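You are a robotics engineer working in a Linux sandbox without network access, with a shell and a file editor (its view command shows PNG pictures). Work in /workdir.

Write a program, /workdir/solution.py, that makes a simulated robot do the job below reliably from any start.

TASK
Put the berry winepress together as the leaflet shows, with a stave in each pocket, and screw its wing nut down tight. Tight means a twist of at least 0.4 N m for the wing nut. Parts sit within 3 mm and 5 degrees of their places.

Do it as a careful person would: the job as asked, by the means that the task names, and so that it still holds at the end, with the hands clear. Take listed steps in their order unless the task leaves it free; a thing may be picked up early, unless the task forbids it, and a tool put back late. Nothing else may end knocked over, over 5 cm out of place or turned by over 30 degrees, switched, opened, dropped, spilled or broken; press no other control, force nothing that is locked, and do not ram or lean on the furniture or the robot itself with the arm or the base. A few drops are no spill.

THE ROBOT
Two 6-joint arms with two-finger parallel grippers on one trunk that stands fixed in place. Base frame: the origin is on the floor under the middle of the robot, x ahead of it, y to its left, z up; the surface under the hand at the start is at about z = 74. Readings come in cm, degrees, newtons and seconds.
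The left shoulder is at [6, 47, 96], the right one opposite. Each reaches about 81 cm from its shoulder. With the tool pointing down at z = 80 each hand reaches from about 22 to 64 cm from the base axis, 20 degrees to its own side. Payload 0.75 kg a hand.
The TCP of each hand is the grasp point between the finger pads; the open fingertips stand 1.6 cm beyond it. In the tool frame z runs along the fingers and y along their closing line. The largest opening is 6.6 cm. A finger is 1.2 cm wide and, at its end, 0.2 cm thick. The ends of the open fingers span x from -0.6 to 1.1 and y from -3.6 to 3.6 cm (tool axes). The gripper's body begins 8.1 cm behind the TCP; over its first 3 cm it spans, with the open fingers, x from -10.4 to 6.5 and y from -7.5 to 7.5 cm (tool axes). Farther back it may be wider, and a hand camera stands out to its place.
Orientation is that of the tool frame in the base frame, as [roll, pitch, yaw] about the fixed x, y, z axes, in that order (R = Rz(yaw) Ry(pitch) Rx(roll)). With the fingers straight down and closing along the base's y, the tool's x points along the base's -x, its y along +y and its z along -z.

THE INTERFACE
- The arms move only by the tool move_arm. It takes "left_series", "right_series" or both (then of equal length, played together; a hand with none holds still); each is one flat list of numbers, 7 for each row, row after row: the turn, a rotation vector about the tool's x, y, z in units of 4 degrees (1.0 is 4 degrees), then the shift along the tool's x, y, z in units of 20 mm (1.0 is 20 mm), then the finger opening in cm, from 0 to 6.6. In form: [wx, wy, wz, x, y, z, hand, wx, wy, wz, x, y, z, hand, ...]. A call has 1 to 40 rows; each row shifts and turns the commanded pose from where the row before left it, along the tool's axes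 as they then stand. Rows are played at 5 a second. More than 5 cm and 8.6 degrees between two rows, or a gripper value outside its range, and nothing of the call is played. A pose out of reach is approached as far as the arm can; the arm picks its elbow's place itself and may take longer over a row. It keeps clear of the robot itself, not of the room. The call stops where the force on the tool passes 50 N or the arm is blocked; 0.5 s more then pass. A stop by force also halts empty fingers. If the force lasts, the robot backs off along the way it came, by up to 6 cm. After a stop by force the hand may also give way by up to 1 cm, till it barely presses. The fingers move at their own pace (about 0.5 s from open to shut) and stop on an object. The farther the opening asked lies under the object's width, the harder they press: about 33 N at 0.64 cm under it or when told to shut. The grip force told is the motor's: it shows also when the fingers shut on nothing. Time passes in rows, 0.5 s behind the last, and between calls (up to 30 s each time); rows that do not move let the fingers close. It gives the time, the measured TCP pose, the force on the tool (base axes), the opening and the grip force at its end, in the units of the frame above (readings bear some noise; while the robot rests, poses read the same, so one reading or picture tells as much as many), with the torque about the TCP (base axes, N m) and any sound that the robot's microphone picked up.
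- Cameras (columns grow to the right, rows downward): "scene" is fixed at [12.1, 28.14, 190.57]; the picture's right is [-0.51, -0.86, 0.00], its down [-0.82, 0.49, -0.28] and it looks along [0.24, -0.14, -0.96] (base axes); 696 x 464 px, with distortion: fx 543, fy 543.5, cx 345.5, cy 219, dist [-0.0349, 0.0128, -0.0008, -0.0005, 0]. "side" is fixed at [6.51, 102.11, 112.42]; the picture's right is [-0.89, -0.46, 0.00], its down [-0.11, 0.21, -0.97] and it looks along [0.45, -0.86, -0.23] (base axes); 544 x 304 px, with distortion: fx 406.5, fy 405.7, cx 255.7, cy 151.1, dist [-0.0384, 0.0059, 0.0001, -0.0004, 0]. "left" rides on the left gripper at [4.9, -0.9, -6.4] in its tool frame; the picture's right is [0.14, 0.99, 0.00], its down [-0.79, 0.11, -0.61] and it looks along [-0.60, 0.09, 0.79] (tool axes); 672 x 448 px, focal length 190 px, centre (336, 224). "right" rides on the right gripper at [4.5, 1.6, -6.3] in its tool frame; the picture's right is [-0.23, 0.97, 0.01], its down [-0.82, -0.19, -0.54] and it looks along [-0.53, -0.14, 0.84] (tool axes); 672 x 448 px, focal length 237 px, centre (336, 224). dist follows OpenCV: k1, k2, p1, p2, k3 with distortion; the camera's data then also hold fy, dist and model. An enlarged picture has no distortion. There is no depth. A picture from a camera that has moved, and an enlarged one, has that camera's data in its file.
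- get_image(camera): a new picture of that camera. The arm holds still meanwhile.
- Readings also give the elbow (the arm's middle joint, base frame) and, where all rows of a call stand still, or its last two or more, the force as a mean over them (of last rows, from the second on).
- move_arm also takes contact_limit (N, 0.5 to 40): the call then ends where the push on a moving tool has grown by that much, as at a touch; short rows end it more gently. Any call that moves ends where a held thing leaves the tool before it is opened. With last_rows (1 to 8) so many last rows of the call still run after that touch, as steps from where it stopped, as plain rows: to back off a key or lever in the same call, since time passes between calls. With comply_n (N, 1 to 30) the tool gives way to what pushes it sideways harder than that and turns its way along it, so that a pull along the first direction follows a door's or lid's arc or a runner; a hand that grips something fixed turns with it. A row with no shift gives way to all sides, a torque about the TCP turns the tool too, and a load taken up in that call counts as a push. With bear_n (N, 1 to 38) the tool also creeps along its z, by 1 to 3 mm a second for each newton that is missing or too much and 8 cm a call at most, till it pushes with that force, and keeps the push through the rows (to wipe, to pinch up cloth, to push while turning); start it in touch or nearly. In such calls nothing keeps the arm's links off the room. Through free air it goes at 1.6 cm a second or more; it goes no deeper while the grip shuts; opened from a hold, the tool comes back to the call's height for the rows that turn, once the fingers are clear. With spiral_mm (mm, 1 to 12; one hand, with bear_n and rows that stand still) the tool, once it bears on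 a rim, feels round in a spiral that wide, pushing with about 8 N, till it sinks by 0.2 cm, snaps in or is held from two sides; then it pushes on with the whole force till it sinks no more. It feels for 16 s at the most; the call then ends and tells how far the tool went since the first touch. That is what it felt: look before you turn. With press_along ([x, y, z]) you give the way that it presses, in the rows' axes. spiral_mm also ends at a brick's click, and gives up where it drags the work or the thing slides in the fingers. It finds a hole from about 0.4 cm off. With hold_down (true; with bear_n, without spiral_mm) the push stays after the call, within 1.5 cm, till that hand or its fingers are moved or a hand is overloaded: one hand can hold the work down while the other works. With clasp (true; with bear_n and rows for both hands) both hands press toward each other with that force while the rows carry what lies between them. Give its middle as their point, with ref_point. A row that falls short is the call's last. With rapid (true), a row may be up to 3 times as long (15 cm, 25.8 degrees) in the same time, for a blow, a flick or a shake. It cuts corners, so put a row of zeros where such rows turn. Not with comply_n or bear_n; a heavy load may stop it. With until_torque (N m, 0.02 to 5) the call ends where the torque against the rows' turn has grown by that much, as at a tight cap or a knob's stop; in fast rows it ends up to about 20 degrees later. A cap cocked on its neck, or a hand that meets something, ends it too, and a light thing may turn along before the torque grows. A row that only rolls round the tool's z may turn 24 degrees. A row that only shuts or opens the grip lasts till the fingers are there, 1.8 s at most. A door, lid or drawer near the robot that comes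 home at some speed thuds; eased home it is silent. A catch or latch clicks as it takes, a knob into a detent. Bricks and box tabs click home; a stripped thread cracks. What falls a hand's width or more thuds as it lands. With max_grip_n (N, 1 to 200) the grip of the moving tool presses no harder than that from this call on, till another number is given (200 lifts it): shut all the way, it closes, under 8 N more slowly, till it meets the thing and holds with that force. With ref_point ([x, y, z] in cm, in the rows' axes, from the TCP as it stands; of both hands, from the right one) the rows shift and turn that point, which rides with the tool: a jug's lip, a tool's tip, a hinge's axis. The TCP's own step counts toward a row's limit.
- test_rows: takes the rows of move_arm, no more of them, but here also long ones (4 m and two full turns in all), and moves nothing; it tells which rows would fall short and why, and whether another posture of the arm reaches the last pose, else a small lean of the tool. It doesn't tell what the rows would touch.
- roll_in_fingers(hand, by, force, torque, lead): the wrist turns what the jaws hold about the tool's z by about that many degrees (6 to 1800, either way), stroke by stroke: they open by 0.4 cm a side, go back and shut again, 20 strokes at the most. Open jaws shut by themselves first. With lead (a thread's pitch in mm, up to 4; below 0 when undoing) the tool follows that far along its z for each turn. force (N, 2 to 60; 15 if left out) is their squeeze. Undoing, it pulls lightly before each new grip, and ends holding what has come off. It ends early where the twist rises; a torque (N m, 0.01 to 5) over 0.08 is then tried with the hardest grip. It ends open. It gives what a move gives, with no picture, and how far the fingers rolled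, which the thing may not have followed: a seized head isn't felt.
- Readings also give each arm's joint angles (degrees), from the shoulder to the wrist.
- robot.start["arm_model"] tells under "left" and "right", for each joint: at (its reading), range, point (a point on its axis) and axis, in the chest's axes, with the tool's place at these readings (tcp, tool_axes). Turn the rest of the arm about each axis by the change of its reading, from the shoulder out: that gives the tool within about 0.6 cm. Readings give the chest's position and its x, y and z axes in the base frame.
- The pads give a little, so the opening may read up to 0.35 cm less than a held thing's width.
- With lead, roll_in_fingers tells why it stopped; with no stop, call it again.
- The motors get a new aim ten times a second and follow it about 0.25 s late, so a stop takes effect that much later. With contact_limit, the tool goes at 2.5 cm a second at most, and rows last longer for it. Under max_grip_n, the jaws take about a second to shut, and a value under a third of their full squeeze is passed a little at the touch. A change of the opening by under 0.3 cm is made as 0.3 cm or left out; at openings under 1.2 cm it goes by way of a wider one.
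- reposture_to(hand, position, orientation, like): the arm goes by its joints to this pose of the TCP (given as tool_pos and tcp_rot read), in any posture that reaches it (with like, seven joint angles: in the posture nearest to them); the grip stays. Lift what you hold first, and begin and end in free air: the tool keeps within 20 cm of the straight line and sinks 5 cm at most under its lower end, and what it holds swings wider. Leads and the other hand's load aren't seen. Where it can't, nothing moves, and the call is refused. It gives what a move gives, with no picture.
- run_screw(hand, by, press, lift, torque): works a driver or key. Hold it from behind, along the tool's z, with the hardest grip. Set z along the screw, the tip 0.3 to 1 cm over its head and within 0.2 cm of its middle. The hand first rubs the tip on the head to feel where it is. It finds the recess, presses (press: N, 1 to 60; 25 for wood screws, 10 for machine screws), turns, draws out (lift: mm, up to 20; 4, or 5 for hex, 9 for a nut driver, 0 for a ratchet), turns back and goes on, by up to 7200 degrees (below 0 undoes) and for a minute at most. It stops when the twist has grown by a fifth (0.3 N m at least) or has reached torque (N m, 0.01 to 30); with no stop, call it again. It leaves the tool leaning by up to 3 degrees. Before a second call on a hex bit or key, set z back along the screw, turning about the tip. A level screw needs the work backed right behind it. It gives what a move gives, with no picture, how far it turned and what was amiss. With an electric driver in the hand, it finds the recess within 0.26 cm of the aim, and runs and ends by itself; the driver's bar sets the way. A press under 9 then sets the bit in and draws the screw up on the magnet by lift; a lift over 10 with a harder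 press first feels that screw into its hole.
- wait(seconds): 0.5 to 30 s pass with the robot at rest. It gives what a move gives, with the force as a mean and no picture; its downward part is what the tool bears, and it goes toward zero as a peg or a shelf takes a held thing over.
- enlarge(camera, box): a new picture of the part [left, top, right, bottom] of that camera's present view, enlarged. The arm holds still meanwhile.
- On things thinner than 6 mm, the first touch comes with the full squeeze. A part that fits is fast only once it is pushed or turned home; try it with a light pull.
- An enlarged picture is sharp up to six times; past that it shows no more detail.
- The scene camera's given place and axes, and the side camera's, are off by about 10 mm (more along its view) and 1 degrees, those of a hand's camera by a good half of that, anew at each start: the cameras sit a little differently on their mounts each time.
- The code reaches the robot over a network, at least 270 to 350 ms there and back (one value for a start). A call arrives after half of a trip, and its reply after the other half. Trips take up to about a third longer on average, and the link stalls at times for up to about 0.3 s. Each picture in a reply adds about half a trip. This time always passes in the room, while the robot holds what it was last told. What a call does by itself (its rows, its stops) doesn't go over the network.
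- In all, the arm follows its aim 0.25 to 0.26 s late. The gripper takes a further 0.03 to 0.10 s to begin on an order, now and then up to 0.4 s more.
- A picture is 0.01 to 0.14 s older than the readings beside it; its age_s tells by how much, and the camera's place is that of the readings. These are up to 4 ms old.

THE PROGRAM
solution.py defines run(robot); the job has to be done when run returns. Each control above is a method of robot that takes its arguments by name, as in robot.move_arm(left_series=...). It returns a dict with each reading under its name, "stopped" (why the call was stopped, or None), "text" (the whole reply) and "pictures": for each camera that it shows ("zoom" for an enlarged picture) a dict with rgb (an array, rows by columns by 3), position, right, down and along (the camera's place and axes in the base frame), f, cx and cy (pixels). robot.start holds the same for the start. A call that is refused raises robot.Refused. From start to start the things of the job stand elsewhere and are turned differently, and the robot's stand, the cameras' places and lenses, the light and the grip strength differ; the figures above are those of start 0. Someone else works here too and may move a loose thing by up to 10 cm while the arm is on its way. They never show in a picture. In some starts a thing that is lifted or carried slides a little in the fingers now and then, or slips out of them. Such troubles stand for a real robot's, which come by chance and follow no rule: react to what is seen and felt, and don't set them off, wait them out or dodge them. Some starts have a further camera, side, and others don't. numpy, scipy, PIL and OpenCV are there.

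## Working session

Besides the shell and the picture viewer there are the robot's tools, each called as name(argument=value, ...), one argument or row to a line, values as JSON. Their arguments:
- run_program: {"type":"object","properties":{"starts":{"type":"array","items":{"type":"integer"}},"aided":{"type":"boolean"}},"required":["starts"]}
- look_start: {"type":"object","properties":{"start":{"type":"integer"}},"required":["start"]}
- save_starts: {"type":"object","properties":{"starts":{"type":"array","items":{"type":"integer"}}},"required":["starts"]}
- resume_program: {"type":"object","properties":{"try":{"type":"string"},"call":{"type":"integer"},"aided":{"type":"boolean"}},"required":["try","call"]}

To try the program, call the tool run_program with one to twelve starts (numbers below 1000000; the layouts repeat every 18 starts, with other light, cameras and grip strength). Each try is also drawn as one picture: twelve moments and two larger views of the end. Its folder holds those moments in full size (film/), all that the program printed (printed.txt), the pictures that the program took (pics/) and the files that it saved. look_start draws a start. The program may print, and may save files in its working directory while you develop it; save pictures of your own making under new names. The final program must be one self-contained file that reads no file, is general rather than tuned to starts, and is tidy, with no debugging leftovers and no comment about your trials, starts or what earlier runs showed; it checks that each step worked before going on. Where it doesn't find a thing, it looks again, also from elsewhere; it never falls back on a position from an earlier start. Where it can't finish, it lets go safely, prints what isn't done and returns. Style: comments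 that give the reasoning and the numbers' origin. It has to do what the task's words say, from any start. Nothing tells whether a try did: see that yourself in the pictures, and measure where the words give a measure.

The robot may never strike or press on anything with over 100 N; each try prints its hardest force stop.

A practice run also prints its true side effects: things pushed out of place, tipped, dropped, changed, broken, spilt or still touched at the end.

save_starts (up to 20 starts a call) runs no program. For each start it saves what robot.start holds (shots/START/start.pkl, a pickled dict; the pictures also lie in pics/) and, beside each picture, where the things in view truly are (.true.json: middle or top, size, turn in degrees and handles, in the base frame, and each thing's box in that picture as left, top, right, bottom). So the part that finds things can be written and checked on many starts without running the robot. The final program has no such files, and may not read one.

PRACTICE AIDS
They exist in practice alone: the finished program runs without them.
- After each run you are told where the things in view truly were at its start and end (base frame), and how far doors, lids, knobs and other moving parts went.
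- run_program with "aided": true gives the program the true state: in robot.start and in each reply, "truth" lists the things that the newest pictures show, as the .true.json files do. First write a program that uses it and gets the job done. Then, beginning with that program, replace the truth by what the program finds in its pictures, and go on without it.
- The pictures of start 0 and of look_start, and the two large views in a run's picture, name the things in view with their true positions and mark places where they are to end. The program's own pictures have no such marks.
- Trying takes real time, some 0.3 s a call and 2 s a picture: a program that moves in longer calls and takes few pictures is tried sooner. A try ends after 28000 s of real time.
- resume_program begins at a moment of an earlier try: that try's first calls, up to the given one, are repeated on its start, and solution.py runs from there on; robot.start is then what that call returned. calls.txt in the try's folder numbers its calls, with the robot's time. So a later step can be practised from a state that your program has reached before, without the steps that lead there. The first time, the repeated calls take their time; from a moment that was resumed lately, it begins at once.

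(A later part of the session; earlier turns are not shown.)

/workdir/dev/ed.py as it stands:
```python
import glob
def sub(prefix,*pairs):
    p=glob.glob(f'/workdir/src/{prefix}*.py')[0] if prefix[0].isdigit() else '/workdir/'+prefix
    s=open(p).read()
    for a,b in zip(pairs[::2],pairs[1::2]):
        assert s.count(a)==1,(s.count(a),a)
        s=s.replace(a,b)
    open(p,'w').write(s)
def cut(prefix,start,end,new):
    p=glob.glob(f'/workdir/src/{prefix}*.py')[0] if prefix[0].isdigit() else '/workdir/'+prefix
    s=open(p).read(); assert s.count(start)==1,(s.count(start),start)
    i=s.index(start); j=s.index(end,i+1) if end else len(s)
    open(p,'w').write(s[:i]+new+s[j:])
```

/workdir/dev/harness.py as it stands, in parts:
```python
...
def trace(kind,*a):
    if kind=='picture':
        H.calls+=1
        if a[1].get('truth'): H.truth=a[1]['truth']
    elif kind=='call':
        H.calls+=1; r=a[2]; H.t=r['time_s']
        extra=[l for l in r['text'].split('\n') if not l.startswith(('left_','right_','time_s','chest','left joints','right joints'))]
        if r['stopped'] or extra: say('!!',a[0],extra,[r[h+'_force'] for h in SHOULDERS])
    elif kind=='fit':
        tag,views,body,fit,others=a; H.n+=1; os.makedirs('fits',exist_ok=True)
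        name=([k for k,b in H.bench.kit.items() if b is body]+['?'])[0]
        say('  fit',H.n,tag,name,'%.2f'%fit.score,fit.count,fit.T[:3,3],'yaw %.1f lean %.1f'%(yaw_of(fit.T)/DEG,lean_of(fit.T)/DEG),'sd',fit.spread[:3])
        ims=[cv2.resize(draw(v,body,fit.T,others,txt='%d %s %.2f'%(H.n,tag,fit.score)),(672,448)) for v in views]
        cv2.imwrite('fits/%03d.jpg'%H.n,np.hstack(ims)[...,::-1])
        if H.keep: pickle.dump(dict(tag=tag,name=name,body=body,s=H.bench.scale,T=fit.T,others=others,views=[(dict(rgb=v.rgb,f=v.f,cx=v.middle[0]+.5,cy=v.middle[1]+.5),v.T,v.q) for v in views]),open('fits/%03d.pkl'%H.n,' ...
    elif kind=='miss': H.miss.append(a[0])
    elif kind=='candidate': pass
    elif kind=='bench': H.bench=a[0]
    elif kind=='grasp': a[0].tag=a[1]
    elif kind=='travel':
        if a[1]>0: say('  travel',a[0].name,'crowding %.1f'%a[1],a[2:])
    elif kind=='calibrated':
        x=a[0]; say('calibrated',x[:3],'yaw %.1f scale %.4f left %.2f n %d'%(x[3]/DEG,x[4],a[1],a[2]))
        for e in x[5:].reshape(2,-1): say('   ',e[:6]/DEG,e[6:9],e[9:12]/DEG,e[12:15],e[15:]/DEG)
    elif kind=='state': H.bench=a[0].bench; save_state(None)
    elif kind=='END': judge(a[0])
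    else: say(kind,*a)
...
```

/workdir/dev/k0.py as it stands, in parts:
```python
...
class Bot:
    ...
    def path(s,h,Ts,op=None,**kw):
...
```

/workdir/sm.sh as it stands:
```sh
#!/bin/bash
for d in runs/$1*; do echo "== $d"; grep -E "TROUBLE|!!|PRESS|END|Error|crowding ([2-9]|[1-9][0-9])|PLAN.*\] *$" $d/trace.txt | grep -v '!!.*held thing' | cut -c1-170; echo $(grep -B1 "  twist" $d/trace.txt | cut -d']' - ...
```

```bash
cd /workdir; ./sm.sh 038 | grep -v "no hand can" | cut -c1-150
```

```text
== runs/038_start23
[834] END t 1746.6 [] 16 [-0.03  0.12 -0.3 ] ['hoop 0.23 2']
nut height -0.030 yaw 44.5 twist left 6.8 11 n=1 nut height -0.045 yaw 35.4 [820] torque 1.48 [9.4, -27.6, -1.9] 4.12
== runs/038_start29
[434] !! move_arm ['stops so far: 1, the hardest at 50 N', 'stopped in row 5 (left hand): the force on the tool passed its limit at 50 N (the readings
[434] TROUBLE stopped in row 5 (left hand): the force on the tool passed its limit at 50 N (the readings are from after the stop); the commanded pose 
[435] !! move_arm ['stops so far: 2, the hardest at 50 N', 'stopped in row 6 (left hand): the force on the tool passed its limit at 50 N (the readings
[435] TROUBLE stopped in row 6 (left hand): the force on the tool passed its limit at 50 N (the readings are from after the stop); the commanded pose 
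[436] !! move_arm ['stops so far: 2, the hardest at 50 N'] [[21.0, -6.3, -14.3], [1.4, 3.1, 1.1]]
[437] !! reposture_to ['stops so far: 2, the hardest at 50 N'] [[-3.9, 0.2, -2.3], [1.0, 3.4, 0.5]]
[438] !! move_arm ['stops so far: 2, the hardest at 50 N'] [[17.0, -3.2, -16.7], [0.1, 2.6, 1.0]]
[441] !! move_arm ['stops so far: 2, the hardest at 50 N'] [[-9.6, 2.3, 2.9], [0.4, 2.4, 0.3]]
[442] !! move_arm ['stops so far: 2, the hardest at 50 N'] [[-6.0, 2.1, -6.8], [-0.2, 1.6, 1.2]]
[443] !! move_arm ['stops so far: 2, the hardest at 50 N'] [[-15.1, 0.5, 3.6], [0.1, 3.7, 0.5]]
[444] !! move_arm ['stops so far: 2, the hardest at 50 N'] [[12.7, -0.3, -12.6], [0.6, 2.8, -0.4]]
[445] !! move_arm ['stops so far: 2, the hardest at 50 N'] [[10.0, -1.1, -13.0], [0.6, 3.5, 0.0]]
[446] !! move_arm ['stops so far: 2, the hardest at 50 N'] [[13.9, -2.8, -14.5], [0.7, 1.9, 0.5]]
[447] !! move_arm ['stops so far: 2, the hardest at 50 N'] [[12.6, -1.4, -14.1], [0.9, 3.7, 0.2]]
[448] !! move_arm ['stops so far: 2, the hardest at 50 N'] [[9.1, -0.9, -14.7], [0.6, 2.7, 0.6]]
[451] !! move_arm ['stops so far: 2, the hardest at 50 N'] [[-13.0, 1.6, 4.6], [0.3, 2.7, 0.9]]
[452] !! move_arm ['stops so far: 2, the hardest at 50 N'] [[-15.2, 1.4, 8.6], [0.1, 2.7, 0.2]]
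[453] !! move_arm ['stops so far: 2, the hardest at 50 N'] [[-14.2, 2.7, 10.9], [0.1, 3.9, 1.3]]
[454] !! move_arm ['stops so far: 2, the hardest at 50 N'] [[-18.1, 2.3, 11.7], [0.7, 2.8, 0.4]]
[455] !! move_arm ['stops so far: 2, the hardest at 50 N'] [[-15.8, 1.8, 14.7], [-0.2, 4.2, 0.0]]
[456] !! move_arm ['stops so far: 2, the hardest at 50 N'] [[16.4, -1.7, -14.8], [0.1, 2.7, 1.2]]
[459] !! move_arm ['stops so far: 2, the hardest at 50 N'] [[9.6, -2.6, -9.4], [-0.3, 2.2, 0.6]]
[460] !! move_arm ['stops so far: 2, the hardest at 50 N'] [[15.3, -3.1, -10.9], [0.2, 2.2, 0.1]]
[461] !! move_arm ['stops so far: 2, the hardest at 50 N'] [[-0.7, 1.6, -0.2], [0.7, 2.4, 0.5]]
[464] !! move_arm ['stops so far: 2, the hardest at 50 N'] [[-1.2, 0.3, -0.9], [0.6, 3.2, 1.0]]
[465] !! move_arm ['stops so far: 2, the hardest at 50 N'] [[-0.5, 0.9, -0.7], [-0.8, 3.2, 0.2]]
[466] !! move_arm ['stops so far: 2, the hardest at 50 N'] [[-22.4, 15.5, -1.0], [0.2, 1.5, 0.5]]
[467] !! move_arm ['stops so far: 2, the hardest at 50 N'] [[-16.8, 12.1, 2.1], [0.5, 2.3, -0.2]]
[469] !! move_arm ['stops so far: 2, the hardest at 50 N'] [[20.3, -15.3, -5.1], [0.2, 2.8, 1.3]]
[470] !! move_arm ['stops so far: 2, the hardest at 50 N'] [[-0.4, -0.7, 4.3], [-0.3, 2.9, 0.3]]
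[471] !! move_arm ['stops so far: 2, the hardest at 50 N'] [[-19.5, 13.8, 5.1], [0.7, 2.7, 1.1]]
[472] !! move_arm ['stops so far: 2, the hardest at 50 N'] [[-15.6, 9.8, 6.0], [0.5, 2.6, 0.9]]
[473] !! move_arm ['stops so far: 2, the hardest at 50 N'] [[11.4, -7.5, -13.0], [0.4, 2.4, 1.2]]
[474] !! move_arm ['stops so far: 2, the hardest at 50 N'] [[3.4, -2.7, -14.4], [-0.4, 1.6, 1.3]]
[475] !! move_arm ['stops so far: 2, the hardest at 50 N'] [[-23.2, 20.9, -9.1], [-0.4, 2.8, 0.0]]
[478] !! move_arm ['stops so far: 2, the hardest at 50 N'] [[2.9, -3.3, 0.7], [0.0, 2.2, 0.6]]
[479] !! move_arm ['stops so far: 2, the hardest at 50 N'] [[19.1, -18.0, -4.6], [0.4, 2.3, 1.3]]
[480] !! move_arm ['stops so far: 2, the hardest at 50 N'] [[1.7, -1.8, -11.0], [-0.1, 1.7, -0.1]]
[481] !! move_arm ['stops so far: 2, the hardest at 50 N'] [[2.3, -2.3, -11.3], [-0.6, 3.4, 0.9]]
[482] !! move_arm ['stops so far: 2, the hardest at 50 N'] [[20.7, -16.7, -8.4], [0.3, 3.3, 0.3]]
[483] !! move_arm ['stops so far: 2, the hardest at 50 N'] [[26.8, -22.8, -10.4], [-0.6, 2.9, -0.4]]
[484] !! move_arm ['stops so far: 2, the hardest at 50 N'] [[-3.8, 3.3, -2.6], [-0.8, 2.2, -0.2]]
[485] !! move_arm ['stops so far: 2, the hardest at 50 N'] [[-10.3, 9.5, -9.6], [0.3, 2.8, 1.6]]
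[486] !! move_arm ['stops so far: 2, the hardest at 50 N'] [[18.3, -18.1, -7.8], [0.3, 2.0, -0.8]]
[489] !! move_arm ['stops so far: 2, the hardest at 50 N'] [[-15.9, 13.0, 1.1], [-0.4, 3.3, 1.0]]
[490] !! move_arm ['stops so far: 2, the hardest at 50 N'] [[2.6, -1.2, 5.0], [0.5, 2.3, 0.5]]
[491] !! move_arm ['stops so far: 2, the hardest at 50 N'] [[-1.5, 0.7, 6.7], [-0.1, 3.4, 0.5]]
[492] !! move_arm ['stops so far: 2, the hardest at 50 N'] [[-7.5, 7.9, -9.9], [-0.5, 1.9, 0.3]]
[495] !! move_arm ['stops so far: 2, the hardest at 50 N'] [[4.3, -2.9, -6.0], [-0.5, 2.7, 0.7]]
[496] !! move_arm ['stops so far: 2, the hardest at 50 N'] [[3.2, -3.0, -5.6], [-0.5, 3.1, 1.4]]
[497] !! move_arm ['stops so far: 2, the hardest at 50 N'] [[3.2, -3.0, -6.1], [-0.2, 1.7, 0.6]]
[498] !! move_arm ['stops so far: 2, the hardest at 50 N'] [[20.2, -16.1, -0.2], [-0.2, 1.7, 0.8]]
[501] !! move_arm ['stops so far: 2, the hardest at 50 N'] [[2.3, -4.3, 4.9], [-0.8, 2.6, 1.0]]
[503] !! move_arm ['stops so far: 2, the hardest at 50 N'] [[-9.0, 15.9, 3.3], [0.0, 3.0, 0.2]]
[504] !! move_arm ['stops so far: 2, the hardest at 50 N'] [[-6.9, 11.0, 4.2], [0.4, 2.2, 0.6]]
[505] !! move_arm ['stops so far: 2, the hardest at 50 N'] [[-7.1, 14.4, 5.5], [-0.4, 3.1, 0.0]]
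[506] !! move_arm ['stops so far: 2, the hardest at 50 N'] [[-5.1, 10.2, 5.8], [-0.5, 2.4, 0.1]]
[507] !! move_arm ['stops so far: 2, the hardest at 50 N'] [[-4.0, 8.6, 4.2], [0.5, 2.2, 0.7]]
[508] !! move_arm ['stops so far: 2, the hardest at 50 N'] [[9.8, -19.5, -8.3], [-0.1, 2.9, -0.2]]
[509] !! move_arm ['stops so far: 2, the hardest at 50 N'] [[7.4, -15.4, -8.3], [0.3, 3.3, -0.3]]
[510] !! move_arm ['stops so far: 2, the hardest at 50 N'] [[0.4, -0.6, 4.6], [0.3, 3.0, 0.7]]
[513] !! move_arm ['stops so far: 2, the hardest at 50 N'] [[0.1, 0.4, 3.6], [-0.2, 2.2, 0.7]]
[514] !! move_arm ['stops so far: 2, the hardest at 50 N'] [[4.3, -2.5, 5.3], [0.1, 2.3, 0.6]]
[517] !! move_arm ['stops so far: 2, the hardest at 50 N'] [[2.0, -0.8, 4.3], [-0.7, 2.1, 0.5]]
[518] !! move_arm ['stops so far: 2, the hardest at 50 N'] [[3.6, -3.5, 5.3], [0.6, 3.6, 0.6]]
[519] !! move_arm ['stops so far: 2, the hardest at 50 N'] [[2.7, -2.9, 5.0], [-0.4, 2.9, 0.4]]
[520] !! move_arm ['stops so far: 2, the hardest at 50 N'] [[3.4, -4.5, 5.0], [0.4, 2.0, 0.8]]
[521] !! move_arm ['stops so far: 2, the hardest at 50 N'] [[3.4, -4.4, 4.9], [0.8, 2.8, 0.2]]
[522] !! move_arm ['stops so far: 2, the hardest at 50 N'] [[1.1, -1.9, 4.9], [0.7, 2.4, 0.3]]
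[525] !! move_arm ['stops so far: 2, the hardest at 50 N'] [[1.3, -0.7, 4.1], [-0.4, 1.3, 0.7]]
[526] !! move_arm ['stops so far: 2, the hardest at 50 N'] [[-1.8, 1.8, -8.3], [-0.1, 2.4, 0.0]]
[527] !! move_arm ['stops so far: 2, the hardest at 50 N'] [[12.8, -12.0, -3.2], [-0.9, 3.2, 1.2]]
[528] !! move_arm ['stops so far: 2, the hardest at 50 N'] [[16.1, -15.5, -2.9], [0.0, 2.6, 0.4]]
[531] !! move_arm ['stops so far: 2, the hardest at 50 N'] [[1.1, -0.7, 3.3], [-0.2, 2.7, 0.6]]
[532] !! move_arm ['stops so far: 2, the hardest at 50 N'] [[3.7, -1.7, 3.9], [0.4, 2.1, -0.2]]
[534] !! move_arm ['stops so far: 2, the hardest at 50 N'] [[-16.6, 4.8, 4.7], [-0.3, 2.5, 0.9]]
[535] !! move_arm ['stops so far: 2, the hardest at 50 N'] [[-11.5, 2.3, 4.1], [0.9, 2.3, -0.2]]
[536] !! move_arm ['stops so far: 2, the hardest at 50 N'] [[-16.1, 2.8, 6.7], [-0.4, 2.2, 1.4]]
[537] !! move_arm ['stops so far: 2, the hardest at 50 N'] [[-11.9, 2.9, 6.4], [0.4, 2.9, 1.6]]
[538] !! move_arm ['stops so far: 2, the hardest at 50 N'] [[9.8, -3.0, -9.7], [-0.7, 2.5, -0.1]]
[539] !! move_arm ['stops so far: 2, the hardest at 50 N'] [[11.2, -3.6, -9.6], [0.6, 2.4, 0.7]]
[540] !! move_arm ['stops so far: 2, the hardest at 50 N'] [[-4.8, 3.9, -4.5], [-0.6, 2.7, -0.2]]
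[541] !! move_arm ['stops so far: 2, the hardest at 50 N'] [[-3.7, 3.9, 2.2], [0.0, 2.7, 0.4]]
[544] !! move_arm ['stops so far: 2, the hardest at 50 N'] [[2.4, -1.3, 4.7], [-0.2, 1.9, 0.8]]
[545] !! move_arm ['stops so far: 2, the hardest at 50 N'] [[0.8, -1.6, 3.9], [0.1, 2.5, 0.6]]
[548] !! move_arm ['stops so far: 2, the hardest at 50 N'] [[-14.5, 12.3, 0.0], [0.4, 2.0, 0.8]]
[549] !! move_arm ['stops so far: 2, the hardest at 50 N'] [[-13.9, 13.4, 0.8], [0.1, 3.4, 0.0]]
[550] !! move_arm ['stops so far: 2, the hardest at 50 N'] [[-1.3, 2.1, 4.0], [0.4, 3.3, 0.2]]
[551] !! move_arm ['stops so far: 2, the hardest at 50 N'] [[1.7, -1.6, 4.8], [-0.5, 2.6, 0.8]]
[552] !! move_arm ['stops so far: 2, the hardest at 50 N'] [[3.7, -3.7, 5.2], [1.2, 2.1, 0.0]]
[553] !! move_arm ['stops so far: 2, the hardest at 50 N'] [[4.0, -3.4, 5.4], [0.6, 2.2, 0.2]]
[556] !! move_arm ['stops so far: 2, the hardest at 50 N'] [[4.3, -4.6, 5.0], [0.2, 3.4, 0.7]]
[557] !! move_arm ['stops so far: 2, the hardest at 50 N'] [[-0.6, 1.7, -8.4], [0.0, 2.0, 0.1]]
[558] !! move_arm ['stops so far: 2, the hardest at 50 N'] [[-1.1, 1.9, -8.5], [0.1, 2.9, 0.7]]
[559] !! move_arm ['stops so far: 2, the hardest at 50 N'] [[18.4, -18.3, -3.0], [0.5, 1.6, -0.3]]
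[562] !! move_arm ['stops so far: 2, the hardest at 50 N'] [[13.8, 0.4, 1.3], [-0.1, 2.0, 1.4]]
[563] !! move_arm ['stops so far: 2, the hardest at 50 N'] [[-1.5, -1.9, 2.3], [-0.5, 2.7, 0.6]]
[564] !! move_arm ['stops so far: 2, the hardest at 50 N'] [[-2.1, -2.0, 3.2], [-0.2, 2.1, 0.4]]
[566] !! move_arm ['stops so far: 2, the hardest at 50 N'] [[-1.0, -2.4, 2.7], [-12.5, 3.1, 6.4]]
[568] !! move_arm ['stops so far: 2, the hardest at 50 N'] [[-1.1, -2.1, 3.4], [-7.4, 0.9, 1.9]]
[569] !! move_arm ['stops so far: 2, the hardest at 50 N'] [[-1.7, -3.0, 2.9], [-3.1, 0.4, 4.1]]
[570] !! move_arm ['stops so far: 2, the hardest at 50 N'] [[-1.1, -3.4, 2.9], [15.0, -5.2, -8.9]]
[571] !! move_arm ['stops so far: 2, the hardest at 50 N'] [[-2.3, -2.4, 1.4], [14.8, -4.6, -8.9]]
[572] !! move_arm ['stops so far: 2, the hardest at 50 N'] [[-1.3, -2.9, 3.0], [16.6, -5.5, -9.2]]
[573] !! move_arm ['stops so far: 2, the hardest at 50 N'] [[-2.0, -2.8, 2.9], [15.2, -5.2, -9.7]]
[574] !! move_arm ['stops so far: 2, the hardest at 50 N'] [[-2.0, -2.3, 2.4], [-4.8, 1.9, -5.6]]
[575] !! move_arm ['stops so far: 2, the hardest at 50 N'] [[-1.3, -2.6, 2.2], [-12.7, 3.4, 7.9]]
[576] !! move_arm ['stops so far: 2, the hardest at 50 N'] [[-1.0, -2.0, 2.7], [-6.0, 0.7, -3.1]]
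[577] !! move_arm ['stops so far: 2, the hardest at 50 N'] [[-1.0, -2.6, 2.4], [13.6, -4.4, -8.3]]
[578] !! move_arm ['stops so far: 2, the hardest at 50 N'] [[-1.7, -2.2, 2.8], [13.1, -3.3, -9.5]]
[579] !! move_arm ['stops so far: 2, the hardest at 50 N'] [[-2.6, -1.2, 1.9], [13.5, -3.4, -2.4]]
[580] !! move_arm ['stops so far: 2, the hardest at 50 N'] [[-1.8, -2.3, 2.4], [13.7, -3.0, -11.0]]
[581] !! move_arm ['stops so far: 2, the hardest at 50 N'] [[-2.3, -2.4, 2.7], [9.4, -3.1, -11.2]]
[582] !! move_arm ['stops so far: 2, the hardest at 50 N'] [[-0.7, -3.6, 3.2], [-18.4, -17.2, -2.1]]
[583] !! move_arm ['stops so far: 2, the hardest at 50 N'] [[-1.2, -2.0, 2.6], [-22.0, -24.0, -2.8]]
[586] !! move_arm ['stops so far: 2, the hardest at 50 N'] [[-2.2, -2.4, 2.4], [21.1, 20.4, 0.1]]
[587] !! move_arm ['stops so far: 2, the hardest at 50 N'] [[-1.6, -2.9, 3.1], [3.5, 3.9, 4.4]]
[588] !! move_arm ['stops so far: 2, the hardest at 50 N'] [[-1.5, -3.4, 3.1], [-19.1, -20.0, -2.1]]
[589] !! move_arm ['stops so far: 2, the hardest at 50 N'] [[-1.1, -2.2, 2.1], [-2.9, -5.0, 2.2]]
[590] !! move_arm ['stops so far: 2, the hardest at 50 N'] [[-1.6, -2.1, 3.3], [-21.6, -23.2, -2.1]]
[591] !! move_arm ['stops so far: 2, the hardest at 50 N'] [[-1.5, -1.9, 2.4], [7.3, 6.0, 2.2]]
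[594] !! move_arm ['stops so far: 2, the hardest at 50 N'] [[-1.9, -2.3, 2.1], [5.1, 5.4, 5.2]]
[595] !! move_arm ['stops so far: 2, the hardest at 50 N'] [[-0.7, -1.9, 1.8], [-11.1, -10.2, 4.2]]
[598] !! move_arm ['stops so far: 2, the hardest at 50 N'] [[-1.9, -2.3, 2.6], [-1.0, -2.0, 3.9]]
[599] !! move_arm ['stops so far: 2, the hardest at 50 N'] [[-1.7, -2.5, 2.3], [2.2, 1.2, -7.8]]
[600] !! move_arm ['stops so far: 2, the hardest at 50 N'] [[-1.6, -1.9, 2.6], [13.1, 12.8, -4.2]]
[603] !! move_arm ['stops so far: 2, the hardest at 50 N'] [[-1.9, -2.9, 2.3], [2.7, 2.5, 4.8]]
[605] !! move_arm ['stops so far: 2, the hardest at 50 N'] [[-1.9, -3.1, 2.1], [-3.4, -2.3, 4.7]]
[606] !! move_arm ['stops so far: 2, the hardest at 50 N'] [[-1.3, -2.9, 2.7], [-11.3, -6.5, 6.6]]
[607] !! move_arm ['stops so far: 2, the hardest at 50 N'] [[-2.0, -2.7, 3.0], [3.8, 2.8, -5.7]]
[608] !! move_arm ['stops so far: 2, the hardest at 50 N'] [[-0.7, -2.0, 2.9], [-0.3, -1.3, -5.1]]
[609] !! move_arm ['stops so far: 2, the hardest at 50 N'] [[-1.0, -2.1, 2.4], [0.1, -1.3, -5.9]]
[610] !! move_arm ['stops so far: 2, the hardest at 50 N'] [[-1.2, -2.2, 2.7], [2.7, 1.0, -7.7]]
[611] !! move_arm ['stops so far: 2, the hardest at 50 N'] [[-1.1, -2.0, 2.2], [-4.1, -2.5, -6.1]]
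[612] !! move_arm ['stops so far: 2, the hardest at 50 N'] [[-1.6, -2.1, 3.0], [-10.0, -5.8, 6.3]]
[613] !! move_arm ['stops so far: 2, the hardest at 50 N'] [[-1.8, -1.8, 2.6], [-10.9, -7.9, 5.6]]
[614] !! move_arm ['stops so far: 2, the hardest at 50 N'] [[-1.3, -2.8, 3.3], [-10.5, -6.8, 5.0]]
[615] !! move_arm ['stops so far: 2, the hardest at 50 N'] [[-1.5, -3.3, 2.5], [14.1, 6.4, -12.8]]
[616] !! move_arm ['stops so far: 2, the hardest at 50 N'] [[-1.2, -2.2, 3.6], [10.6, 5.6, -10.7]]
[617] !! move_arm ['stops so far: 2, the hardest at 50 N'] [[-1.3, -1.6, 2.3], [-22.7, -21.2, -4.2]]
[618] !! move_arm ['stops so far: 2, the hardest at 50 N'] [[-0.4, -2.3, 2.9], [4.2, 3.9, 5.3]]
[621] !! move_arm ['stops so far: 2, the hardest at 50 N'] [[-1.7, -2.1, 2.9], [-27.8, -19.5, -2.8]]
[622] !! move_arm ['stops so far: 2, the hardest at 50 N'] [[-1.1, -2.6, 2.6], [-20.0, -15.8, -5.0]]
[623] !! move_arm ['stops so far: 2, the hardest at 50 N'] [[-1.0, -2.9, 3.5], [23.7, 16.2, 0.0]]
[624] !! move_arm ['stops so far: 2, the hardest at 50 N'] [[-0.8, -2.7, 2.6], [24.7, 18.6, -1.7]]
[625] !! move_arm ['stops so far: 2, the hardest at 50 N'] [[-1.9, -2.8, 2.3], [19.0, 13.2, -0.4]]
[626] !! move_arm ['stops so far: 2, the hardest at 50 N'] [[-2.1, -2.6, 3.9], [32.6, 24.8, -2.6]]
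[627] !! move_arm ['stops so far: 2, the hardest at 50 N'] [[-1.4, -2.2, 1.7], [30.5, 22.9, -1.4]]
[628] !! move_arm ['stops so far: 2, the hardest at 50 N'] [[-1.7, -2.0, 2.6], [7.3, 6.7, 3.6]]
[629] !! move_arm ['stops so far: 2, the hardest at 50 N'] [[-1.5, -1.8, 3.1], [-2.3, 0.1, -9.6]]
< truncated lines 156-267 >
...'stops so far: 2, the hardest at 50 N'] [[-14.2, 12.4, 0.5], [-2.5, 2.0, 2.2]]
[767] !! move_arm ['stops so far: 2, the hardest at 50 N'] [[-21.8, 18.2, -0.7], [-2.4, 1.0, 2.4]]
[768] !! move_arm ['stops so far: 2, the hardest at 50 N'] [[-20.1, 17.7, -0.5], [-2.3, 1.6, 2.2]]
[769] !! move_arm ['stops so far: 2, the hardest at 50 N'] [[24.0, -19.5, -1.8], [-2.7, 0.7, 2.5]]
[770] !! move_arm ['stops so far: 2, the hardest at 50 N'] [[-1.6, 0.6, -8.5], [-2.9, 0.9, 3.2]]
[773] !! move_arm ['stops so far: 2, the hardest at 50 N'] [[19.2, -15.8, -1.6], [-2.3, 0.8, 3.3]]
[774] !! move_arm ['stops so far: 2, the hardest at 50 N'] [[3.9, -2.4, 6.4], [-2.6, 0.3, 3.1]]
[775] !! move_arm ['stops so far: 2, the hardest at 50 N'] [[16.4, -15.8, -3.0], [-3.1, 0.5, 3.4]]
[776] !! move_arm ['stops so far: 2, the hardest at 50 N'] [[16.2, -16.3, -2.8], [-2.6, 1.8, 3.6]]
[777] !! move_arm ['stops so far: 2, the hardest at 50 N'] [[15.5, -14.9, -1.9], [-2.4, 2.0, 2.3]]
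[778] !! move_arm ['stops so far: 2, the hardest at 50 N'] [[16.1, -15.9, -1.8], [-3.0, 1.3, 3.1]]
[779] !! move_arm ['stops so far: 2, the hardest at 50 N'] [[14.4, -14.2, -3.2], [-3.1, 1.4, 3.6]]
[780] !! move_arm ['stops so far: 2, the hardest at 50 N'] [[12.1, -11.7, -3.7], [-2.9, 0.2, 2.5]]
[781] !! move_arm ['stops so far: 2, the hardest at 50 N'] [[-15.2, 10.6, -2.1], [-2.4, 0.3, 3.3]]
[782] !! move_arm ['stops so far: 2, the hardest at 50 N'] [[-17.9, 11.2, 0.4], [-3.1, 0.9, 2.7]]
[783] !! move_arm ['stops so far: 2, the hardest at 50 N'] [[-18.5, 10.9, -1.0], [-2.9, 0.8, 2.0]]
[784] !! move_arm ['stops so far: 2, the hardest at 50 N'] [[-18.5, 11.2, -0.2], [-2.8, 1.6, 2.7]]
[785] !! move_arm ['stops so far: 2, the hardest at 50 N'] [[-18.8, 12.0, -0.1], [-2.7, 1.6, 2.5]]
[786] !! move_arm ['stops so far: 2, the hardest at 50 N'] [[-18.6, 11.3, -2.0], [-2.6, 1.4, 2.6]]
[787] !! move_arm ['stops so far: 2, the hardest at 50 N'] [[-16.7, 9.8, 0.9], [-2.3, 2.2, 3.8]]
[788] !! move_arm ['stops so far: 2, the hardest at 50 N'] [[-19.4, 12.5, -0.5], [-2.1, 1.2, 3.2]]
[789] !! move_arm ['stops so far: 2, the hardest at 50 N'] [[-19.0, 13.0, -0.2], [-3.5, 0.3, 3.3]]
[790] !! move_arm ['stops so far: 2, the hardest at 50 N'] [[-19.8, 14.1, -1.8], [-2.4, 2.1, 2.9]]
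[791] !! move_arm ['stops so far: 2, the hardest at 50 N'] [[-20.1, 14.8, -1.0], [-2.6, 1.8, 2.9]]
[792] !! move_arm ['stops so far: 2, the hardest at 50 N'] [[-21.1, 15.1, -1.0], [-2.5, 0.8, 3.5]]
[793] !! move_arm ['stops so far: 2, the hardest at 50 N'] [[-19.8, 16.2, -1.5], [-1.9, 1.4, 3.3]]
[794] !! move_arm ['stops so far: 2, the hardest at 50 N'] [[-21.7, 16.9, -2.1], [-2.8, 2.2, 2.5]]
[795] !! move_arm ['stops so far: 2, the hardest at 50 N'] [[-20.5, 17.0, -2.1], [-3.1, 1.2, 2.7]]
[796] !! move_arm ['stops so far: 2, the hardest at 50 N'] [[-22.4, 18.4, -2.0], [-3.6, 1.4, 2.0]]
[797] !! move_arm ['stops so far: 2, the hardest at 50 N'] [[-9.0, 10.2, 2.5], [-3.1, 1.5, 2.7]]
[798] !! move_arm ['stops so far: 2, the hardest at 50 N'] [[-20.7, 17.8, -1.9], [-3.4, 1.3, 3.2]]
[799] !! move_arm ['stops so far: 2, the hardest at 50 N'] [[-22.2, 19.1, -1.6], [-3.3, 1.0, 3.7]]
[800] !! move_arm ['stops so far: 2, the hardest at 50 N'] [[-9.6, 8.9, 1.6], [-2.5, 1.8, 2.4]]
[801] !! move_arm ['stops so far: 2, the hardest at 50 N'] [[17.6, -14.9, -3.9], [-2.7, 1.2, 2.5]]
[802] !! move_arm ['stops so far: 2, the hardest at 50 N'] [[-1.6, 0.4, -8.3], [-3.0, 1.7, 2.9]]
[805] !! move_arm ['stops so far: 2, the hardest at 50 N'] [[18.6, -15.6, -0.6], [-2.9, 1.7, 3.0]]
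[806] !! move_arm ['stops so far: 2, the hardest at 50 N'] [[3.4, -1.4, 6.9], [-2.6, 2.0, 1.9]]
[807] !! move_arm ['stops so far: 2, the hardest at 50 N'] [[5.6, -5.1, 1.4], [-3.2, 1.2, 2.5]]
[808] !! move_arm ['stops so far: 2, the hardest at 50 N'] [[16.8, -14.7, -2.5], [-2.1, 2.3, 2.6]]
[809] !! move_arm ['stops so far: 2, the hardest at 50 N'] [[16.5, -15.7, -2.9], [-2.5, 0.9, 2.7]]
[810] !! move_arm ['stops so far: 2, the hardest at 50 N'] [[17.5, -16.1, -2.5], [-2.0, 1.6, 2.0]]
[811] !! move_arm ['stops so far: 2, the hardest at 50 N'] [[17.3, -15.7, -1.4], [-2.4, 1.3, 2.4]]
[812] !! move_arm ['stops so far: 2, the hardest at 50 N'] [[-15.4, 10.2, 1.1], [-2.6, 1.0, 3.5]]
[813] !! move_arm ['stops so far: 2, the hardest at 50 N'] [[-17.8, 12.6, -0.4], [-2.4, 1.1, 2.2]]
[814] !! move_arm ['stops so far: 2, the hardest at 50 N'] [[-15.9, 9.9, 0.0], [-3.0, 2.1, 3.0]]
[815] !! move_arm ['stops so far: 2, the hardest at 50 N'] [[-18.8, 12.0, -1.3], [-2.7, 0.8, 2.7]]
[816] !! move_arm ['stops so far: 2, the hardest at 50 N'] [[-21.6, 12.9, 0.5], [-3.8, 1.8, 2.9]]
[817] !! move_arm ['stops so far: 2, the hardest at 50 N'] [[-24.4, 13.5, 0.9], [-4.5, 1.3, 2.5]]
[818] !! move_arm ['stops so far: 2, the hardest at 50 N'] [[-29.1, 15.9, 1.5], [-2.0, 2.1, 2.5]]
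[819] !! move_arm ['stops so far: 2, the hardest at 50 N'] [[19.2, -13.9, -1.3], [-2.6, 1.2, 3.2]]
[820] !! move_arm ['stops so far: 2, the hardest at 50 N'] [[-2.3, -0.3, -8.7], [-3.0, 2.0, 2.6]]
[823] !! move_arm ['stops so far: 2, the hardest at 50 N'] [[12.2, 1.4, 2.2], [-3.1, 1.8, 2.6]]
[824] !! move_arm ['stops so far: 2, the hardest at 50 N'] [[-1.7, 0.8, 5.2], [-3.0, 2.0, 3.2]]
[825] !! move_arm ['stops so far: 2, the hardest at 50 N'] [[-0.3, -0.8, 5.1], [-4.2, 1.6, 2.6]]
[827] !! move_arm ['stops so far: 2, the hardest at 50 N'] [[0.2, -0.1, 6.1], [-3.2, 1.5, 2.3]]
[828] !! move_arm ['stops so far: 2, the hardest at 50 N'] [[0.0, -0.3, 5.8], [-19.4, -7.5, -3.6]]
[829] !! move_arm ['stops so far: 2, the hardest at 50 N'] [[-0.4, 0.6, 5.4], [-16.8, -13.7, 0.7]]
[830] !! move_arm ['stops so far: 2, the hardest at 50 N'] [[1.0, -0.4, 5.5], [4.6, 3.8, 3.4]]
[831] !! move_arm ['stops so far: 2, the hardest at 50 N'] [[-0.2, -0.4, 6.1], [-24.9, -19.7, 0.3]]
[832] !! move_arm ['stops so far: 2, the hardest at 50 N'] [[-0.6, -0.2, 5.6], [-3.5, -3.9, 5.5]]
[833] !! move_arm ['stops so far: 2, the hardest at 50 N'] [[-0.1, -1.1, 6.3], [25.5, 17.7, 0.2]]
[834] !! move_arm ['stops so far: 2, the hardest at 50 N'] [[0.3, -0.8, 6.3], [26.1, 22.1, -0.8]]
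[835] !! move_arm ['stops so far: 2, the hardest at 50 N'] [[-0.5, -0.8, 5.9], [26.9, 21.2, -2.2]]
[836] !! move_arm ['stops so far: 2, the hardest at 50 N'] [[0.8, -1.1, 6.1], [-23.1, -26.4, 0.4]]
[837] !! move_arm ['stops so far: 2, the hardest at 50 N'] [[0.5, -0.1, 6.0], [-15.9, -18.1, -0.1]]
[838] !! move_arm ['stops so far: 2, the hardest at 50 N'] [[0.4, 0.9, 5.5], [-1.2, -1.1, -8.6]]
[841] !! move_arm ['stops so far: 2, the hardest at 50 N'] [[-0.1, -0.2, 5.2], [-1.5, -0.9, -8.9]]
[842] !! move_arm ['stops so far: 2, the hardest at 50 N'] [[3.7, -1.3, -8.3], [-0.4, -1.2, -8.6]]
[845] !! move_arm ['stops so far: 2, the hardest at 50 N'] [[3.9, -2.0, -9.3], [-0.8, -2.3, -9.1]]
[846] !! move_arm ['stops so far: 2, the hardest at 50 N'] [[4.1, -1.2, -8.7], [-1.8, -1.7, -8.0]]
[847] !! move_arm ['stops so far: 2, the hardest at 50 N'] [[2.8, 2.4, -7.6], [-0.3, -1.9, -7.8]]
[848] !! move_arm ['stops so far: 2, the hardest at 50 N'] [[3.8, 1.9, -7.9], [10.8, 2.8, 8.1]]
[849] !! move_arm ['stops so far: 2, the hardest at 50 N'] [[4.2, 1.3, -7.6], [6.8, -0.7, 7.9]]
[850] END t 1808.0 [] 16 [ 0.18  0.3  -0.11] []
nut height -0.048 yaw 81.6 twist right 18.6 9 n=4 nut height -0.061 yaw 66.6 [836] torque 1.25 [-23.1, -26.4, 0.4] 2.8
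== runs/038_start32
[450] TROUBLE the pressing plate was no longer in its place
[809] END t 1674.2 [] 16 [-0.37  0.1  -0.13] []
nut height -0.031 yaw 142.1 twist right 7.3 13 n=1 nut height -0.052 yaw 132.2 [796] torque 1.44 [30.6, 12.4, -3.2] 4.36
== runs/038_start33
[721] END t 1510.9 [] 16 [-0.05  0.37 -0.1 ] []
nut height -0.020 yaw -172.2 twist right 7.3 13 n=3 nut height -0.038 yaw -179.8 [708] torque 1.16 [-13.5, -18.4, -3.4] 3.02
== runs/038_start34
[455] PRESS hoop 0.9 right (90, 33, 0, 1.4, 2) [-4.74  0.02  1.68]
[489] TROUBLE stopped in row 7 (left hand): the held thing left the tool; the commanded pose is now the measured one
[510] TROUBLE the pressing plate was no longer in its place
[816] !! move_arm ['stops so far: 1, the hardest at 50 N', 'stopped in row 2 (right hand): the force on the tool passed its limit at 50 N (the reading
[816] TROUBLE stopped in row 2 (right hand): the force on the tool passed its limit at 50 N (the readings are from after the stop); the commanded pose
[817] !! move_arm ['stops so far: 1, the hardest at 50 N'] [[-0.5, -0.1, -0.8], [5.2, 8.0, 2.7]]
[818] !! move_arm ['stops so far: 1, the hardest at 50 N'] [[-0.6, 0.0, 0.0], [5.0, 7.9, 2.0]]
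[819] !! move_arm ['stops so far: 1, the hardest at 50 N'] [[-0.7, -0.2, 0.1], [-1.0, -0.2, -7.2]]
[820] !! move_arm ['stops so far: 1, the hardest at 50 N'] [[-1.1, -0.6, 0.1], [4.1, 4.7, -4.3]]
[821] !! reposture_to ['stops so far: 1, the hardest at 50 N'] [[-0.6, -0.3, -0.8], [-2.1, -0.6, -3.0]]
[822] !! move_arm ['stops so far: 1, the hardest at 50 N'] [[-0.4, 0.1, -0.6], [14.2, 13.6, -1.9]]
[823] !! move_arm ['stops so far: 1, the hardest at 50 N'] [[-0.8, 0.8, 0.8], [1.2, 3.0, 5.0]]
[824] !! move_arm ['stops so far: 1, the hardest at 50 N'] [[-1.3, 0.3, -0.3], [16.2, 11.5, -2.7]]
[825] !! move_arm ['stops so far: 1, the hardest at 50 N'] [[-0.2, 0.7, 0.3], [15.5, 11.6, -2.8]]
[826] !! move_arm ['stops so far: 1, the hardest at 50 N'] [[-1.5, -0.1, -0.3], [16.2, 12.1, -3.2]]
[827] !! move_arm ['stops so far: 1, the hardest at 50 N'] [[-1.1, -1.0, 0.3], [15.3, 12.4, -2.7]]
[828] !! move_arm ['stops so far: 1, the hardest at 50 N'] [[-1.3, 0.1, 0.6], [9.7, 7.1, -4.0]]
[829] !! move_arm ['stops so far: 1, the hardest at 50 N'] [[-0.6, 0.6, 0.6], [0.7, -1.2, -6.8]]
[830] !! move_arm ['stops so far: 1, the hardest at 50 N'] [[-0.8, 0.0, 0.3], [-8.5, -10.6, 0.3]]
[831] !! move_arm ['stops so far: 1, the hardest at 50 N'] [[-1.5, 0.9, 0.4], [-10.3, -12.2, 0.1]]
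[832] !! move_arm ['stops so far: 1, the hardest at 50 N'] [[-1.4, -0.1, -0.2], [-11.3, -12.0, -0.1]]
[833] !! move_arm ['stops so far: 1, the hardest at 50 N'] [[-0.3, 0.2, -0.7], [-11.4, -12.2, -0.1]]
[834] !! move_arm ['stops so far: 1, the hardest at 50 N'] [[0.0, 1.1, 0.9], [-10.4, -13.0, -0.3]]
[835] !! move_arm ['stops so far: 1, the hardest at 50 N'] [[-1.0, 0.2, 0.6], [-13.0, -12.6, -1.2]]
[836] !! move_arm ['stops so far: 1, the hardest at 50 N'] [[-0.8, -0.4, -0.3], [-12.1, -13.0, -0.3]]
[837] !! move_arm ['stops so far: 1, the hardest at 50 N'] [[-1.1, -0.7, -0.3], [-12.5, -12.9, -0.1]]
[838] !! move_arm ['stops so far: 1, the hardest at 50 N'] [[-1.7, 0.4, -0.2], [-17.7, -19.0, -0.7]]
[839] !! move_arm ['stops so far: 1, the hardest at 50 N'] [[-0.8, 0.3, -0.7], [-19.6, -19.1, -2.4]]
[840] !! move_arm ['stops so far: 1, the hardest at 50 N'] [[-0.2, -0.1, -0.3], [-32.3, -30.8, 0.5]]
[841] !! move_arm ['stops so far: 1, the hardest at 50 N'] [[-0.6, 0.6, -0.1], [14.0, 16.0, -3.0]]
[842] !! move_arm ['stops so far: 1, the hardest at 50 N'] [[-0.7, -0.1, -0.2], [-0.4, 0.2, -7.9]]
[845] !! move_arm ['stops so far: 1, the hardest at 50 N'] [[-0.9, -0.5, -1.0], [5.2, 6.1, -5.1]]
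[846] !! move_arm ['stops so far: 1, the hardest at 50 N'] [[-1.6, 0.0, -1.0], [-2.6, -1.1, 3.6]]
[847] !! move_arm ['stops so far: 1, the hardest at 50 N'] [[-0.8, -0.8, 0.2], [2.9, 2.3, 5.2]]
[848] !! move_arm ['stops so far: 1, the hardest at 50 N'] [[-1.4, -0.1, 0.6], [9.4, 3.7, 4.0]]
[849] !! move_arm ['stops so far: 1, the hardest at 50 N'] [[-1.2, 0.3, 0.5], [31.0, 15.8, -5.0]]
[850] !! move_arm ['stops so far: 1, the hardest at 50 N'] [[-1.3, -0.3, -0.2], [18.7, 11.8, -4.2]]
[851] !! move_arm ['stops so far: 1, the hardest at 50 N'] [[-1.2, -0.7, 0.3], [-0.1, 0.4, -7.2]]
[854] !! move_arm ['stops so far: 1, the hardest at 50 N'] [[-1.0, 0.5, -0.8], [-0.4, 0.3, -8.9]]
[855] !! move_arm ['stops so far: 1, the hardest at 50 N'] [[1.2, -1.1, -8.5], [0.1, -0.4, -8.2]]
[858] !! move_arm ['stops so far: 1, the hardest at 50 N'] [[2.0, -0.7, -7.9], [-0.1, 0.4, -8.1]]
[859] !! move_arm ['stops so far: 1, the hardest at 50 N'] [[2.0, -1.1, -7.1], [-0.2, 0.6, -6.4]]
[860] !! move_arm ['stops so far: 1, the hardest at 50 N'] [[2.7, 2.2, -7.8], [0.7, -0.9, -6.6]]
[861] !! move_arm ['stops so far: 1, the hardest at 50 N'] [[2.6, 2.0, -7.9], [6.7, 3.1, 5.8]]
[862] !! move_arm ['stops so far: 1, the hardest at 50 N'] [[2.0, 1.7, -8.9], [5.0, -3.7, 6.2]]
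[863] END t 1852.8 [] 16 [-0.41  0.23 -0.09] []
nut height -0.046 yaw 131.4 twist right 7.7 19 n=1 nut height -0.028 yaw 126.1 [849] torque 1.32 [31.0, 15.8, -5.0] 4.12
== runs/038_start38
[427] TROUBLE the hoop was no longer in its place
[429] PLAN hoop 0 12.7 left (180, 41, 0, 0.5, 0) [34.3   6.3  73.63]
[534]   travel right crowding 3.5 (9, 7)
[811] END t 1703.6 [] 16 [ 0.4   0.4  -0.21] []
nut height -0.038 yaw 122.7 twist right 6.0 22 n=3 nut height -0.040 yaw 117.0 [798] torque 1.22 [22.6, 13.0, -1.4] 2.9
== runs/038_start39
[841] END t 1819.9 [] 16 [-1.1  -0.49 -0.09] []
nut height -0.042 yaw 7.7 twist left 2.1 25 n=11 nut height -0.039 yaw -4.4 [827] torque 1.38 [-13.3, 5.8, 0.9] 2.86
== runs/038_start44
[432] TROUBLE the hoop is not seen where it should be
[843] END t 1752.9 [] 16 [-0.66 -0.64 -0.16] ['stave 49.50 90']
nut height -0.049 yaw 32.2 twist left 4.9 23 n=4 nut height -0.040 yaw 30.0 [829] torque 1.35 [11.1, -18.8, -1.0] 2.95
== runs/038_start46
[443] PRESS hoop 0.7 right (90, 41, 0, 1.4, 2) [-4.75 -0.28  1.92]
[469] PRESS hoop -0.8 right (180, 41, 0, 0.5, 0) [ 0.42 -5.21  3.03]
[593] TROUBLE the right arm does not reach
[878] END t 1861.0 [] 16 [ 0.33 -0.18 -0.06] []
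nut height -0.044 yaw -175.9 twist left 5.7 17 n=5 nut height -0.032 yaw 168.7 [863] torque 1.15 [12.3, -17.7, -2.5] 2.78
== runs/038_start49
[178] TROUBLE the stave does not go in
[516] TROUBLE the left arm does not reach
[715] PLAN thrust collar 0 13.1 right (0, 33, 0, 3.4, 0) [32.8  -0.   73.35]
[725] TROUBLE the thrust collar was no longer in its place
[727] PLAN thrust collar 0 11.8 right (0, 24, 0, 3.4, 0) [32.8  -0.   73.35]
[1036] END t 2210.7 [] 16 [ 0.1   0.52 -0.1 ] []
nut height -0.040 yaw 127.2 twist left 16.2 9 n=3 nut height -0.054 yaw 117.3 [1021] torque 1.11 [-24.6, 9.6, -0.4] 3.07
== runs/038_start55
[447] PRESS hoop -0.5 right (90, 33, 0, 1.5, 2) [-4.84  0.06  2.09]
[470] PRESS hoop -3.8 right (0, 41, 0, 0.5, 0) [-0.14  5.14  3.41]
[488] PRESS hoop 1.0 right (180, 24, 0, 0.5, 0) [ 0.18 -5.79  2.75]
[847] !! move_arm ["right hand out of reach, approached as far as the arm can: row 1 (row 1: the arm can't take that pose from this posture; short by 
[859] END t 1733.3 [] 16 [-0.25 -0.16 -0.23] []
nut height -0.059 yaw 95.6 twist right 2.0 27 n=10 nut height -0.033 yaw 86.1 [846] torque 1.32 [14.6, 8.6, -3.8] 2.8
== runs/038_start72
[95] TROUBLE stopped in row 8 (left hand): the held thing left the tool; the commanded pose is now the measured one
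[476] END t 1047.4 ['pressing plate', 'spacer block', 'thrust collar', 'wing nut'] 16 [-0.15  0.36 -0.14] ['stave 0.22 0', 'pressing plate 24.74 0', '
n=0
```

```bash
cd /workdir && python - <<'E'
import sys; sys.path.insert(0,'dev')
from ed import *
sub('dev/harness.py',"'left joints','right joints'","'left joints','right joints','stops so far'")
E
sed -i -E "/!! [a-z_]+ \['stops so far: [^']*'\]/d" runs/038*/trace.txt; sed -i 's/| cut -c1-170;/| cut -c1-130 | head -12;/' sm.sh
grep -E "PLAN|sits|TROUBLE" runs/038_start44/trace.txt | cut -c1-90 | head -32; grep -E "look stave" runs/038_start44/trace.txt | awk '$6<0.5' | cut -c1-130
```

```text
[82] PLAN drain disc 0 1.6 left (0, 33, 0, 2.6, 0) 
[118]   sits [-0.03  0.01 -0.    0.28  0.1  -0.  ]
[118] PLAN stave 9 4.3 right (0, 33, 0, 0.9, 0) 
[150]   sits [ 0.06  0.03 -0.02  0.3  -0.39  0.2 ]
[150] PLAN stave 8 3.6 right (0, 24, 0, 0.9, 0) 
[175]   sits [ 0.02  0.01 -0.02 -0.12 -0.36  0.34]
[175] PLAN stave 0 3.0 left (0, 48, 0, 0.9, 0) 
[206]   sits [ 0.    0.01 -0.01  0.31 -0.2  -0.44]
[206] PLAN stave 3 2.1 left (0, 33, 0, 0.9, 0) 
[231]   sits [ 0.03  0.01 -0.01 -0.22 -0.03 -0.61]
[231] PLAN stave 1 1.8 left (0, 33, 0, 0.9, 0) 
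[256]   sits [ 0.05  0.01 -0.01 -0.06 -0.24  0.22]
[256] PLAN stave 5 1.4 left (0, 24, 0, 0.9, 0) 
[282]   sits [ 0.01 -0.03 -0.   -0.32 -0.27 -0.2 ]
[282] PLAN stave 2 1.7 left (0, 24, 0, 0.9, 0) 
[311]   sits [-0.01 -0.03 -0.02  0.23 -0.3  -0.68]
[311] PLAN stave 4 4.5 right (0, 24, 0, 0.9, 0) 
[344]   sits [-0.    0.01 -0.02 -0.02  0.    0.29]
[344] PLAN stave 7 4.8 left (0, 48, 0, 0.9, 0) 
[379]   sits [-0.03 -0.07 -0.01 -0.23  0.   -0.5 ]
[379] PLAN stave 6 5.0 right (90, 24, 0, 2.4, 1) 
[407]   sits [-0.   -0.03 -0.02  0.3  -0.05 -0.02]
[407] PLAN hoop 0 1.4 left (0, 24, 0, 0.5, 0) 
[432] TROUBLE the hoop is not seen where it should be
[454] PLAN hoop 0 1.2 left (0, 24, 0, 0.5, 0) 
[488]   sits [-0.11 -0.08 -0.06  0.04  0.05  1.79]
[488] PLAN pressing plate 0 1.5 left (0, 33, 0, 3.7, 0) 
[519]   sits [-0.07  0.05 -0.04 -0.06  0.03  0.  ]
[519] PLAN spacer block 0 3.6 right (0, 41, 0, 5.3, 0) 
[552]   sits [ 0.02 -0.04 -0.03  0.05  0.1   0.  ]
[552] PLAN thrust collar 0 3.1 right (0, 33, 0, 3.3, 0) 
[579]   sits [ 0.03 -0.03 -0.   -0.59 -0.22  0.  ]
[373]   fit 90 look stave 0.43 86 [46.23 -4.28 77.54] yaw -13.6 lean 0.4 sd [0.1  0.09 0.07]
[402]   fit 96 look stave 0.47 116 [43.49 -2.66 78.61] yaw -49.2 lean 0.5 sd [0.05 0.15 0.06]
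```

```bash
cd /workdir && sed -n '/^\[407\] PLAN/,/^\[470\]/p' runs/038_start44/trace.txt | cut -c1-135; ls runs/038_start44/film | tr '\n' ' '; cat show.py
```

```text
[407] PLAN hoop 0 1.4 left (0, 24, 0, 0.5, 0) 
[411]   fit 98 anchor base 0.63 585 [47.46  0.63 73.97] yaw -13.2 lean 0.1 sd [0.05 0.1  0.06]
[414]   fit 99 take hoop 0.71 409 [56.62 24.82 73.87] yaw 64.2 lean 0.0 sd [0.04 0.04 0.04]
[414]   moved by [-0.05  0.01 -0.06 -0.    0.   -0.  ]
[418]    settle 2 [0.03 0.02 0.1 ] [0.04 0.01 0.07]
[418]   gripped 0.53 0.51 [0.05 0.01 0.06]
[420]   travel left crowding 0.1 (9, 19)
[423]   fit 100 look hoop 0.21 670 [47.47  0.71 92.47] yaw -12.2 lean 0.6 sd [0.04 0.05 0.04]
[423]   slid [-0.16  0.02 -0.15 -0.94 -0.16 -0.58] 0.21 [0.04 0.05 0.04]
[423]   over place: lift 8.0 fall 0.00
[432]    settle 6 [ 0.    0.1  -0.12] [ 0.15 -0.02  0.22]
[432]   fit 101 look hoop 0.12 647 [47.5   0.67 86.27] yaw -13.0 lean 0.6 sd [0.05 0.05 0.04]
[432] TROUBLE the hoop is not seen where it should be
[437]   fit 102 look hoop 0.17 705 [43.91 50.93 78.04] yaw -88.5 lean 14.9 sd [0.07 0.05 0.04]
[443] state saved at t 1014.4
[448]   fit 103 examine hoop 0.18 322 [46.47  1.4  83.71] yaw 55.3 lean 0.0 sd [0.07 0.06 0.75]
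[449]   fit 104 examine hoop 0.53 509 [43.69 52.22 75.75] yaw 88.5 lean 0.2 sd [0.12 0.05 0.38]
[450]   fit 105 examine hoop 0.09 327 [37.7  36.81 73.53] yaw 134.5 lean 0.0 sd [0.28 0.19 1.44]
[451]   fit 106 examine hoop 0.08 299 [34.37 -2.24 73.49] yaw 124.3 lean 0.0 sd [0.06 0.12 1.3 ]
[452]   fit 107 examine hoop 0.09 468 [35.7  13.87 73.05] yaw -47.9 lean 0.0 sd [0.12 0.08 1.13]
[453]   fit 108 examine hoop 0.07 372 [33.41 25.39 74.09] yaw 78.6 lean 0.0 sd [0.24 0.19 1.98]
[454]   fit 109 examine hoop 0.06 380 [34.42  5.94 74.61] yaw 38.0 lean 0.0 sd [0.1  0.08 1.32]
[454] PLAN hoop 0 1.2 left (0, 24, 0, 0.5, 0) 
[457]   fit 110 anchor base 0.62 589 [47.48  0.63 73.99] yaw -13.2 lean 0.1 sd [0.05 0.1  0.06]
[460]   fit 111 take hoop 0.35 412 [43.71 52.47 73.98] yaw -91.2 lean 0.0 sd [0.05 0.05 0.05]
[460]   moved by [ 0.3   0.09  0.06  0.   -0.    0.01]
[464]    settle 2 [-0.05 -0.07 -0.03] [0.04 0.02 0.1 ]
[464]   gripped 0.53 0.51 [0.06 0.02 0.06]
[466]   travel left crowding 0.0 (9, 41)
[470]   fit 112 look hoop 0.63 725 [47.45  0.72 91.72] yaw -12.8 lean 4.0 sd [0.03 0.04 0.03]
00_0s.png 01_64s.png 02_123s.png 03_192s.png 04_273s.png 05_431s.png 06_601s.png 07_926s.png 08_1086s.png 09_1271s.png 10_1568s.png 11_1753s.png import sys; from mont import mont
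import cv2,numpy as np
ims=[]
for n in sys.argv[1:]:
    if '_' in n: run=n; continue
    im=cv2.imread(f'/workdir/runs/{run}/fits/{int(n):03d}.jpg')[...,::-1]
    ims+=[np.ascontiguousarray(im[:,i:i+672]) for i in range(0,im.shape[1],672)]
n=len(ims); mont(ims,'/tmp/a.png',2 if n<=4 else 3 if n in(5,6,9) else 4,1 if n<=2 else .8 if n<=4 else .65 if n<=6 else .55)
```

```bash
cd /workdir && python show.py 038_start44 99 100 101 111
```

```text
(no output)
```

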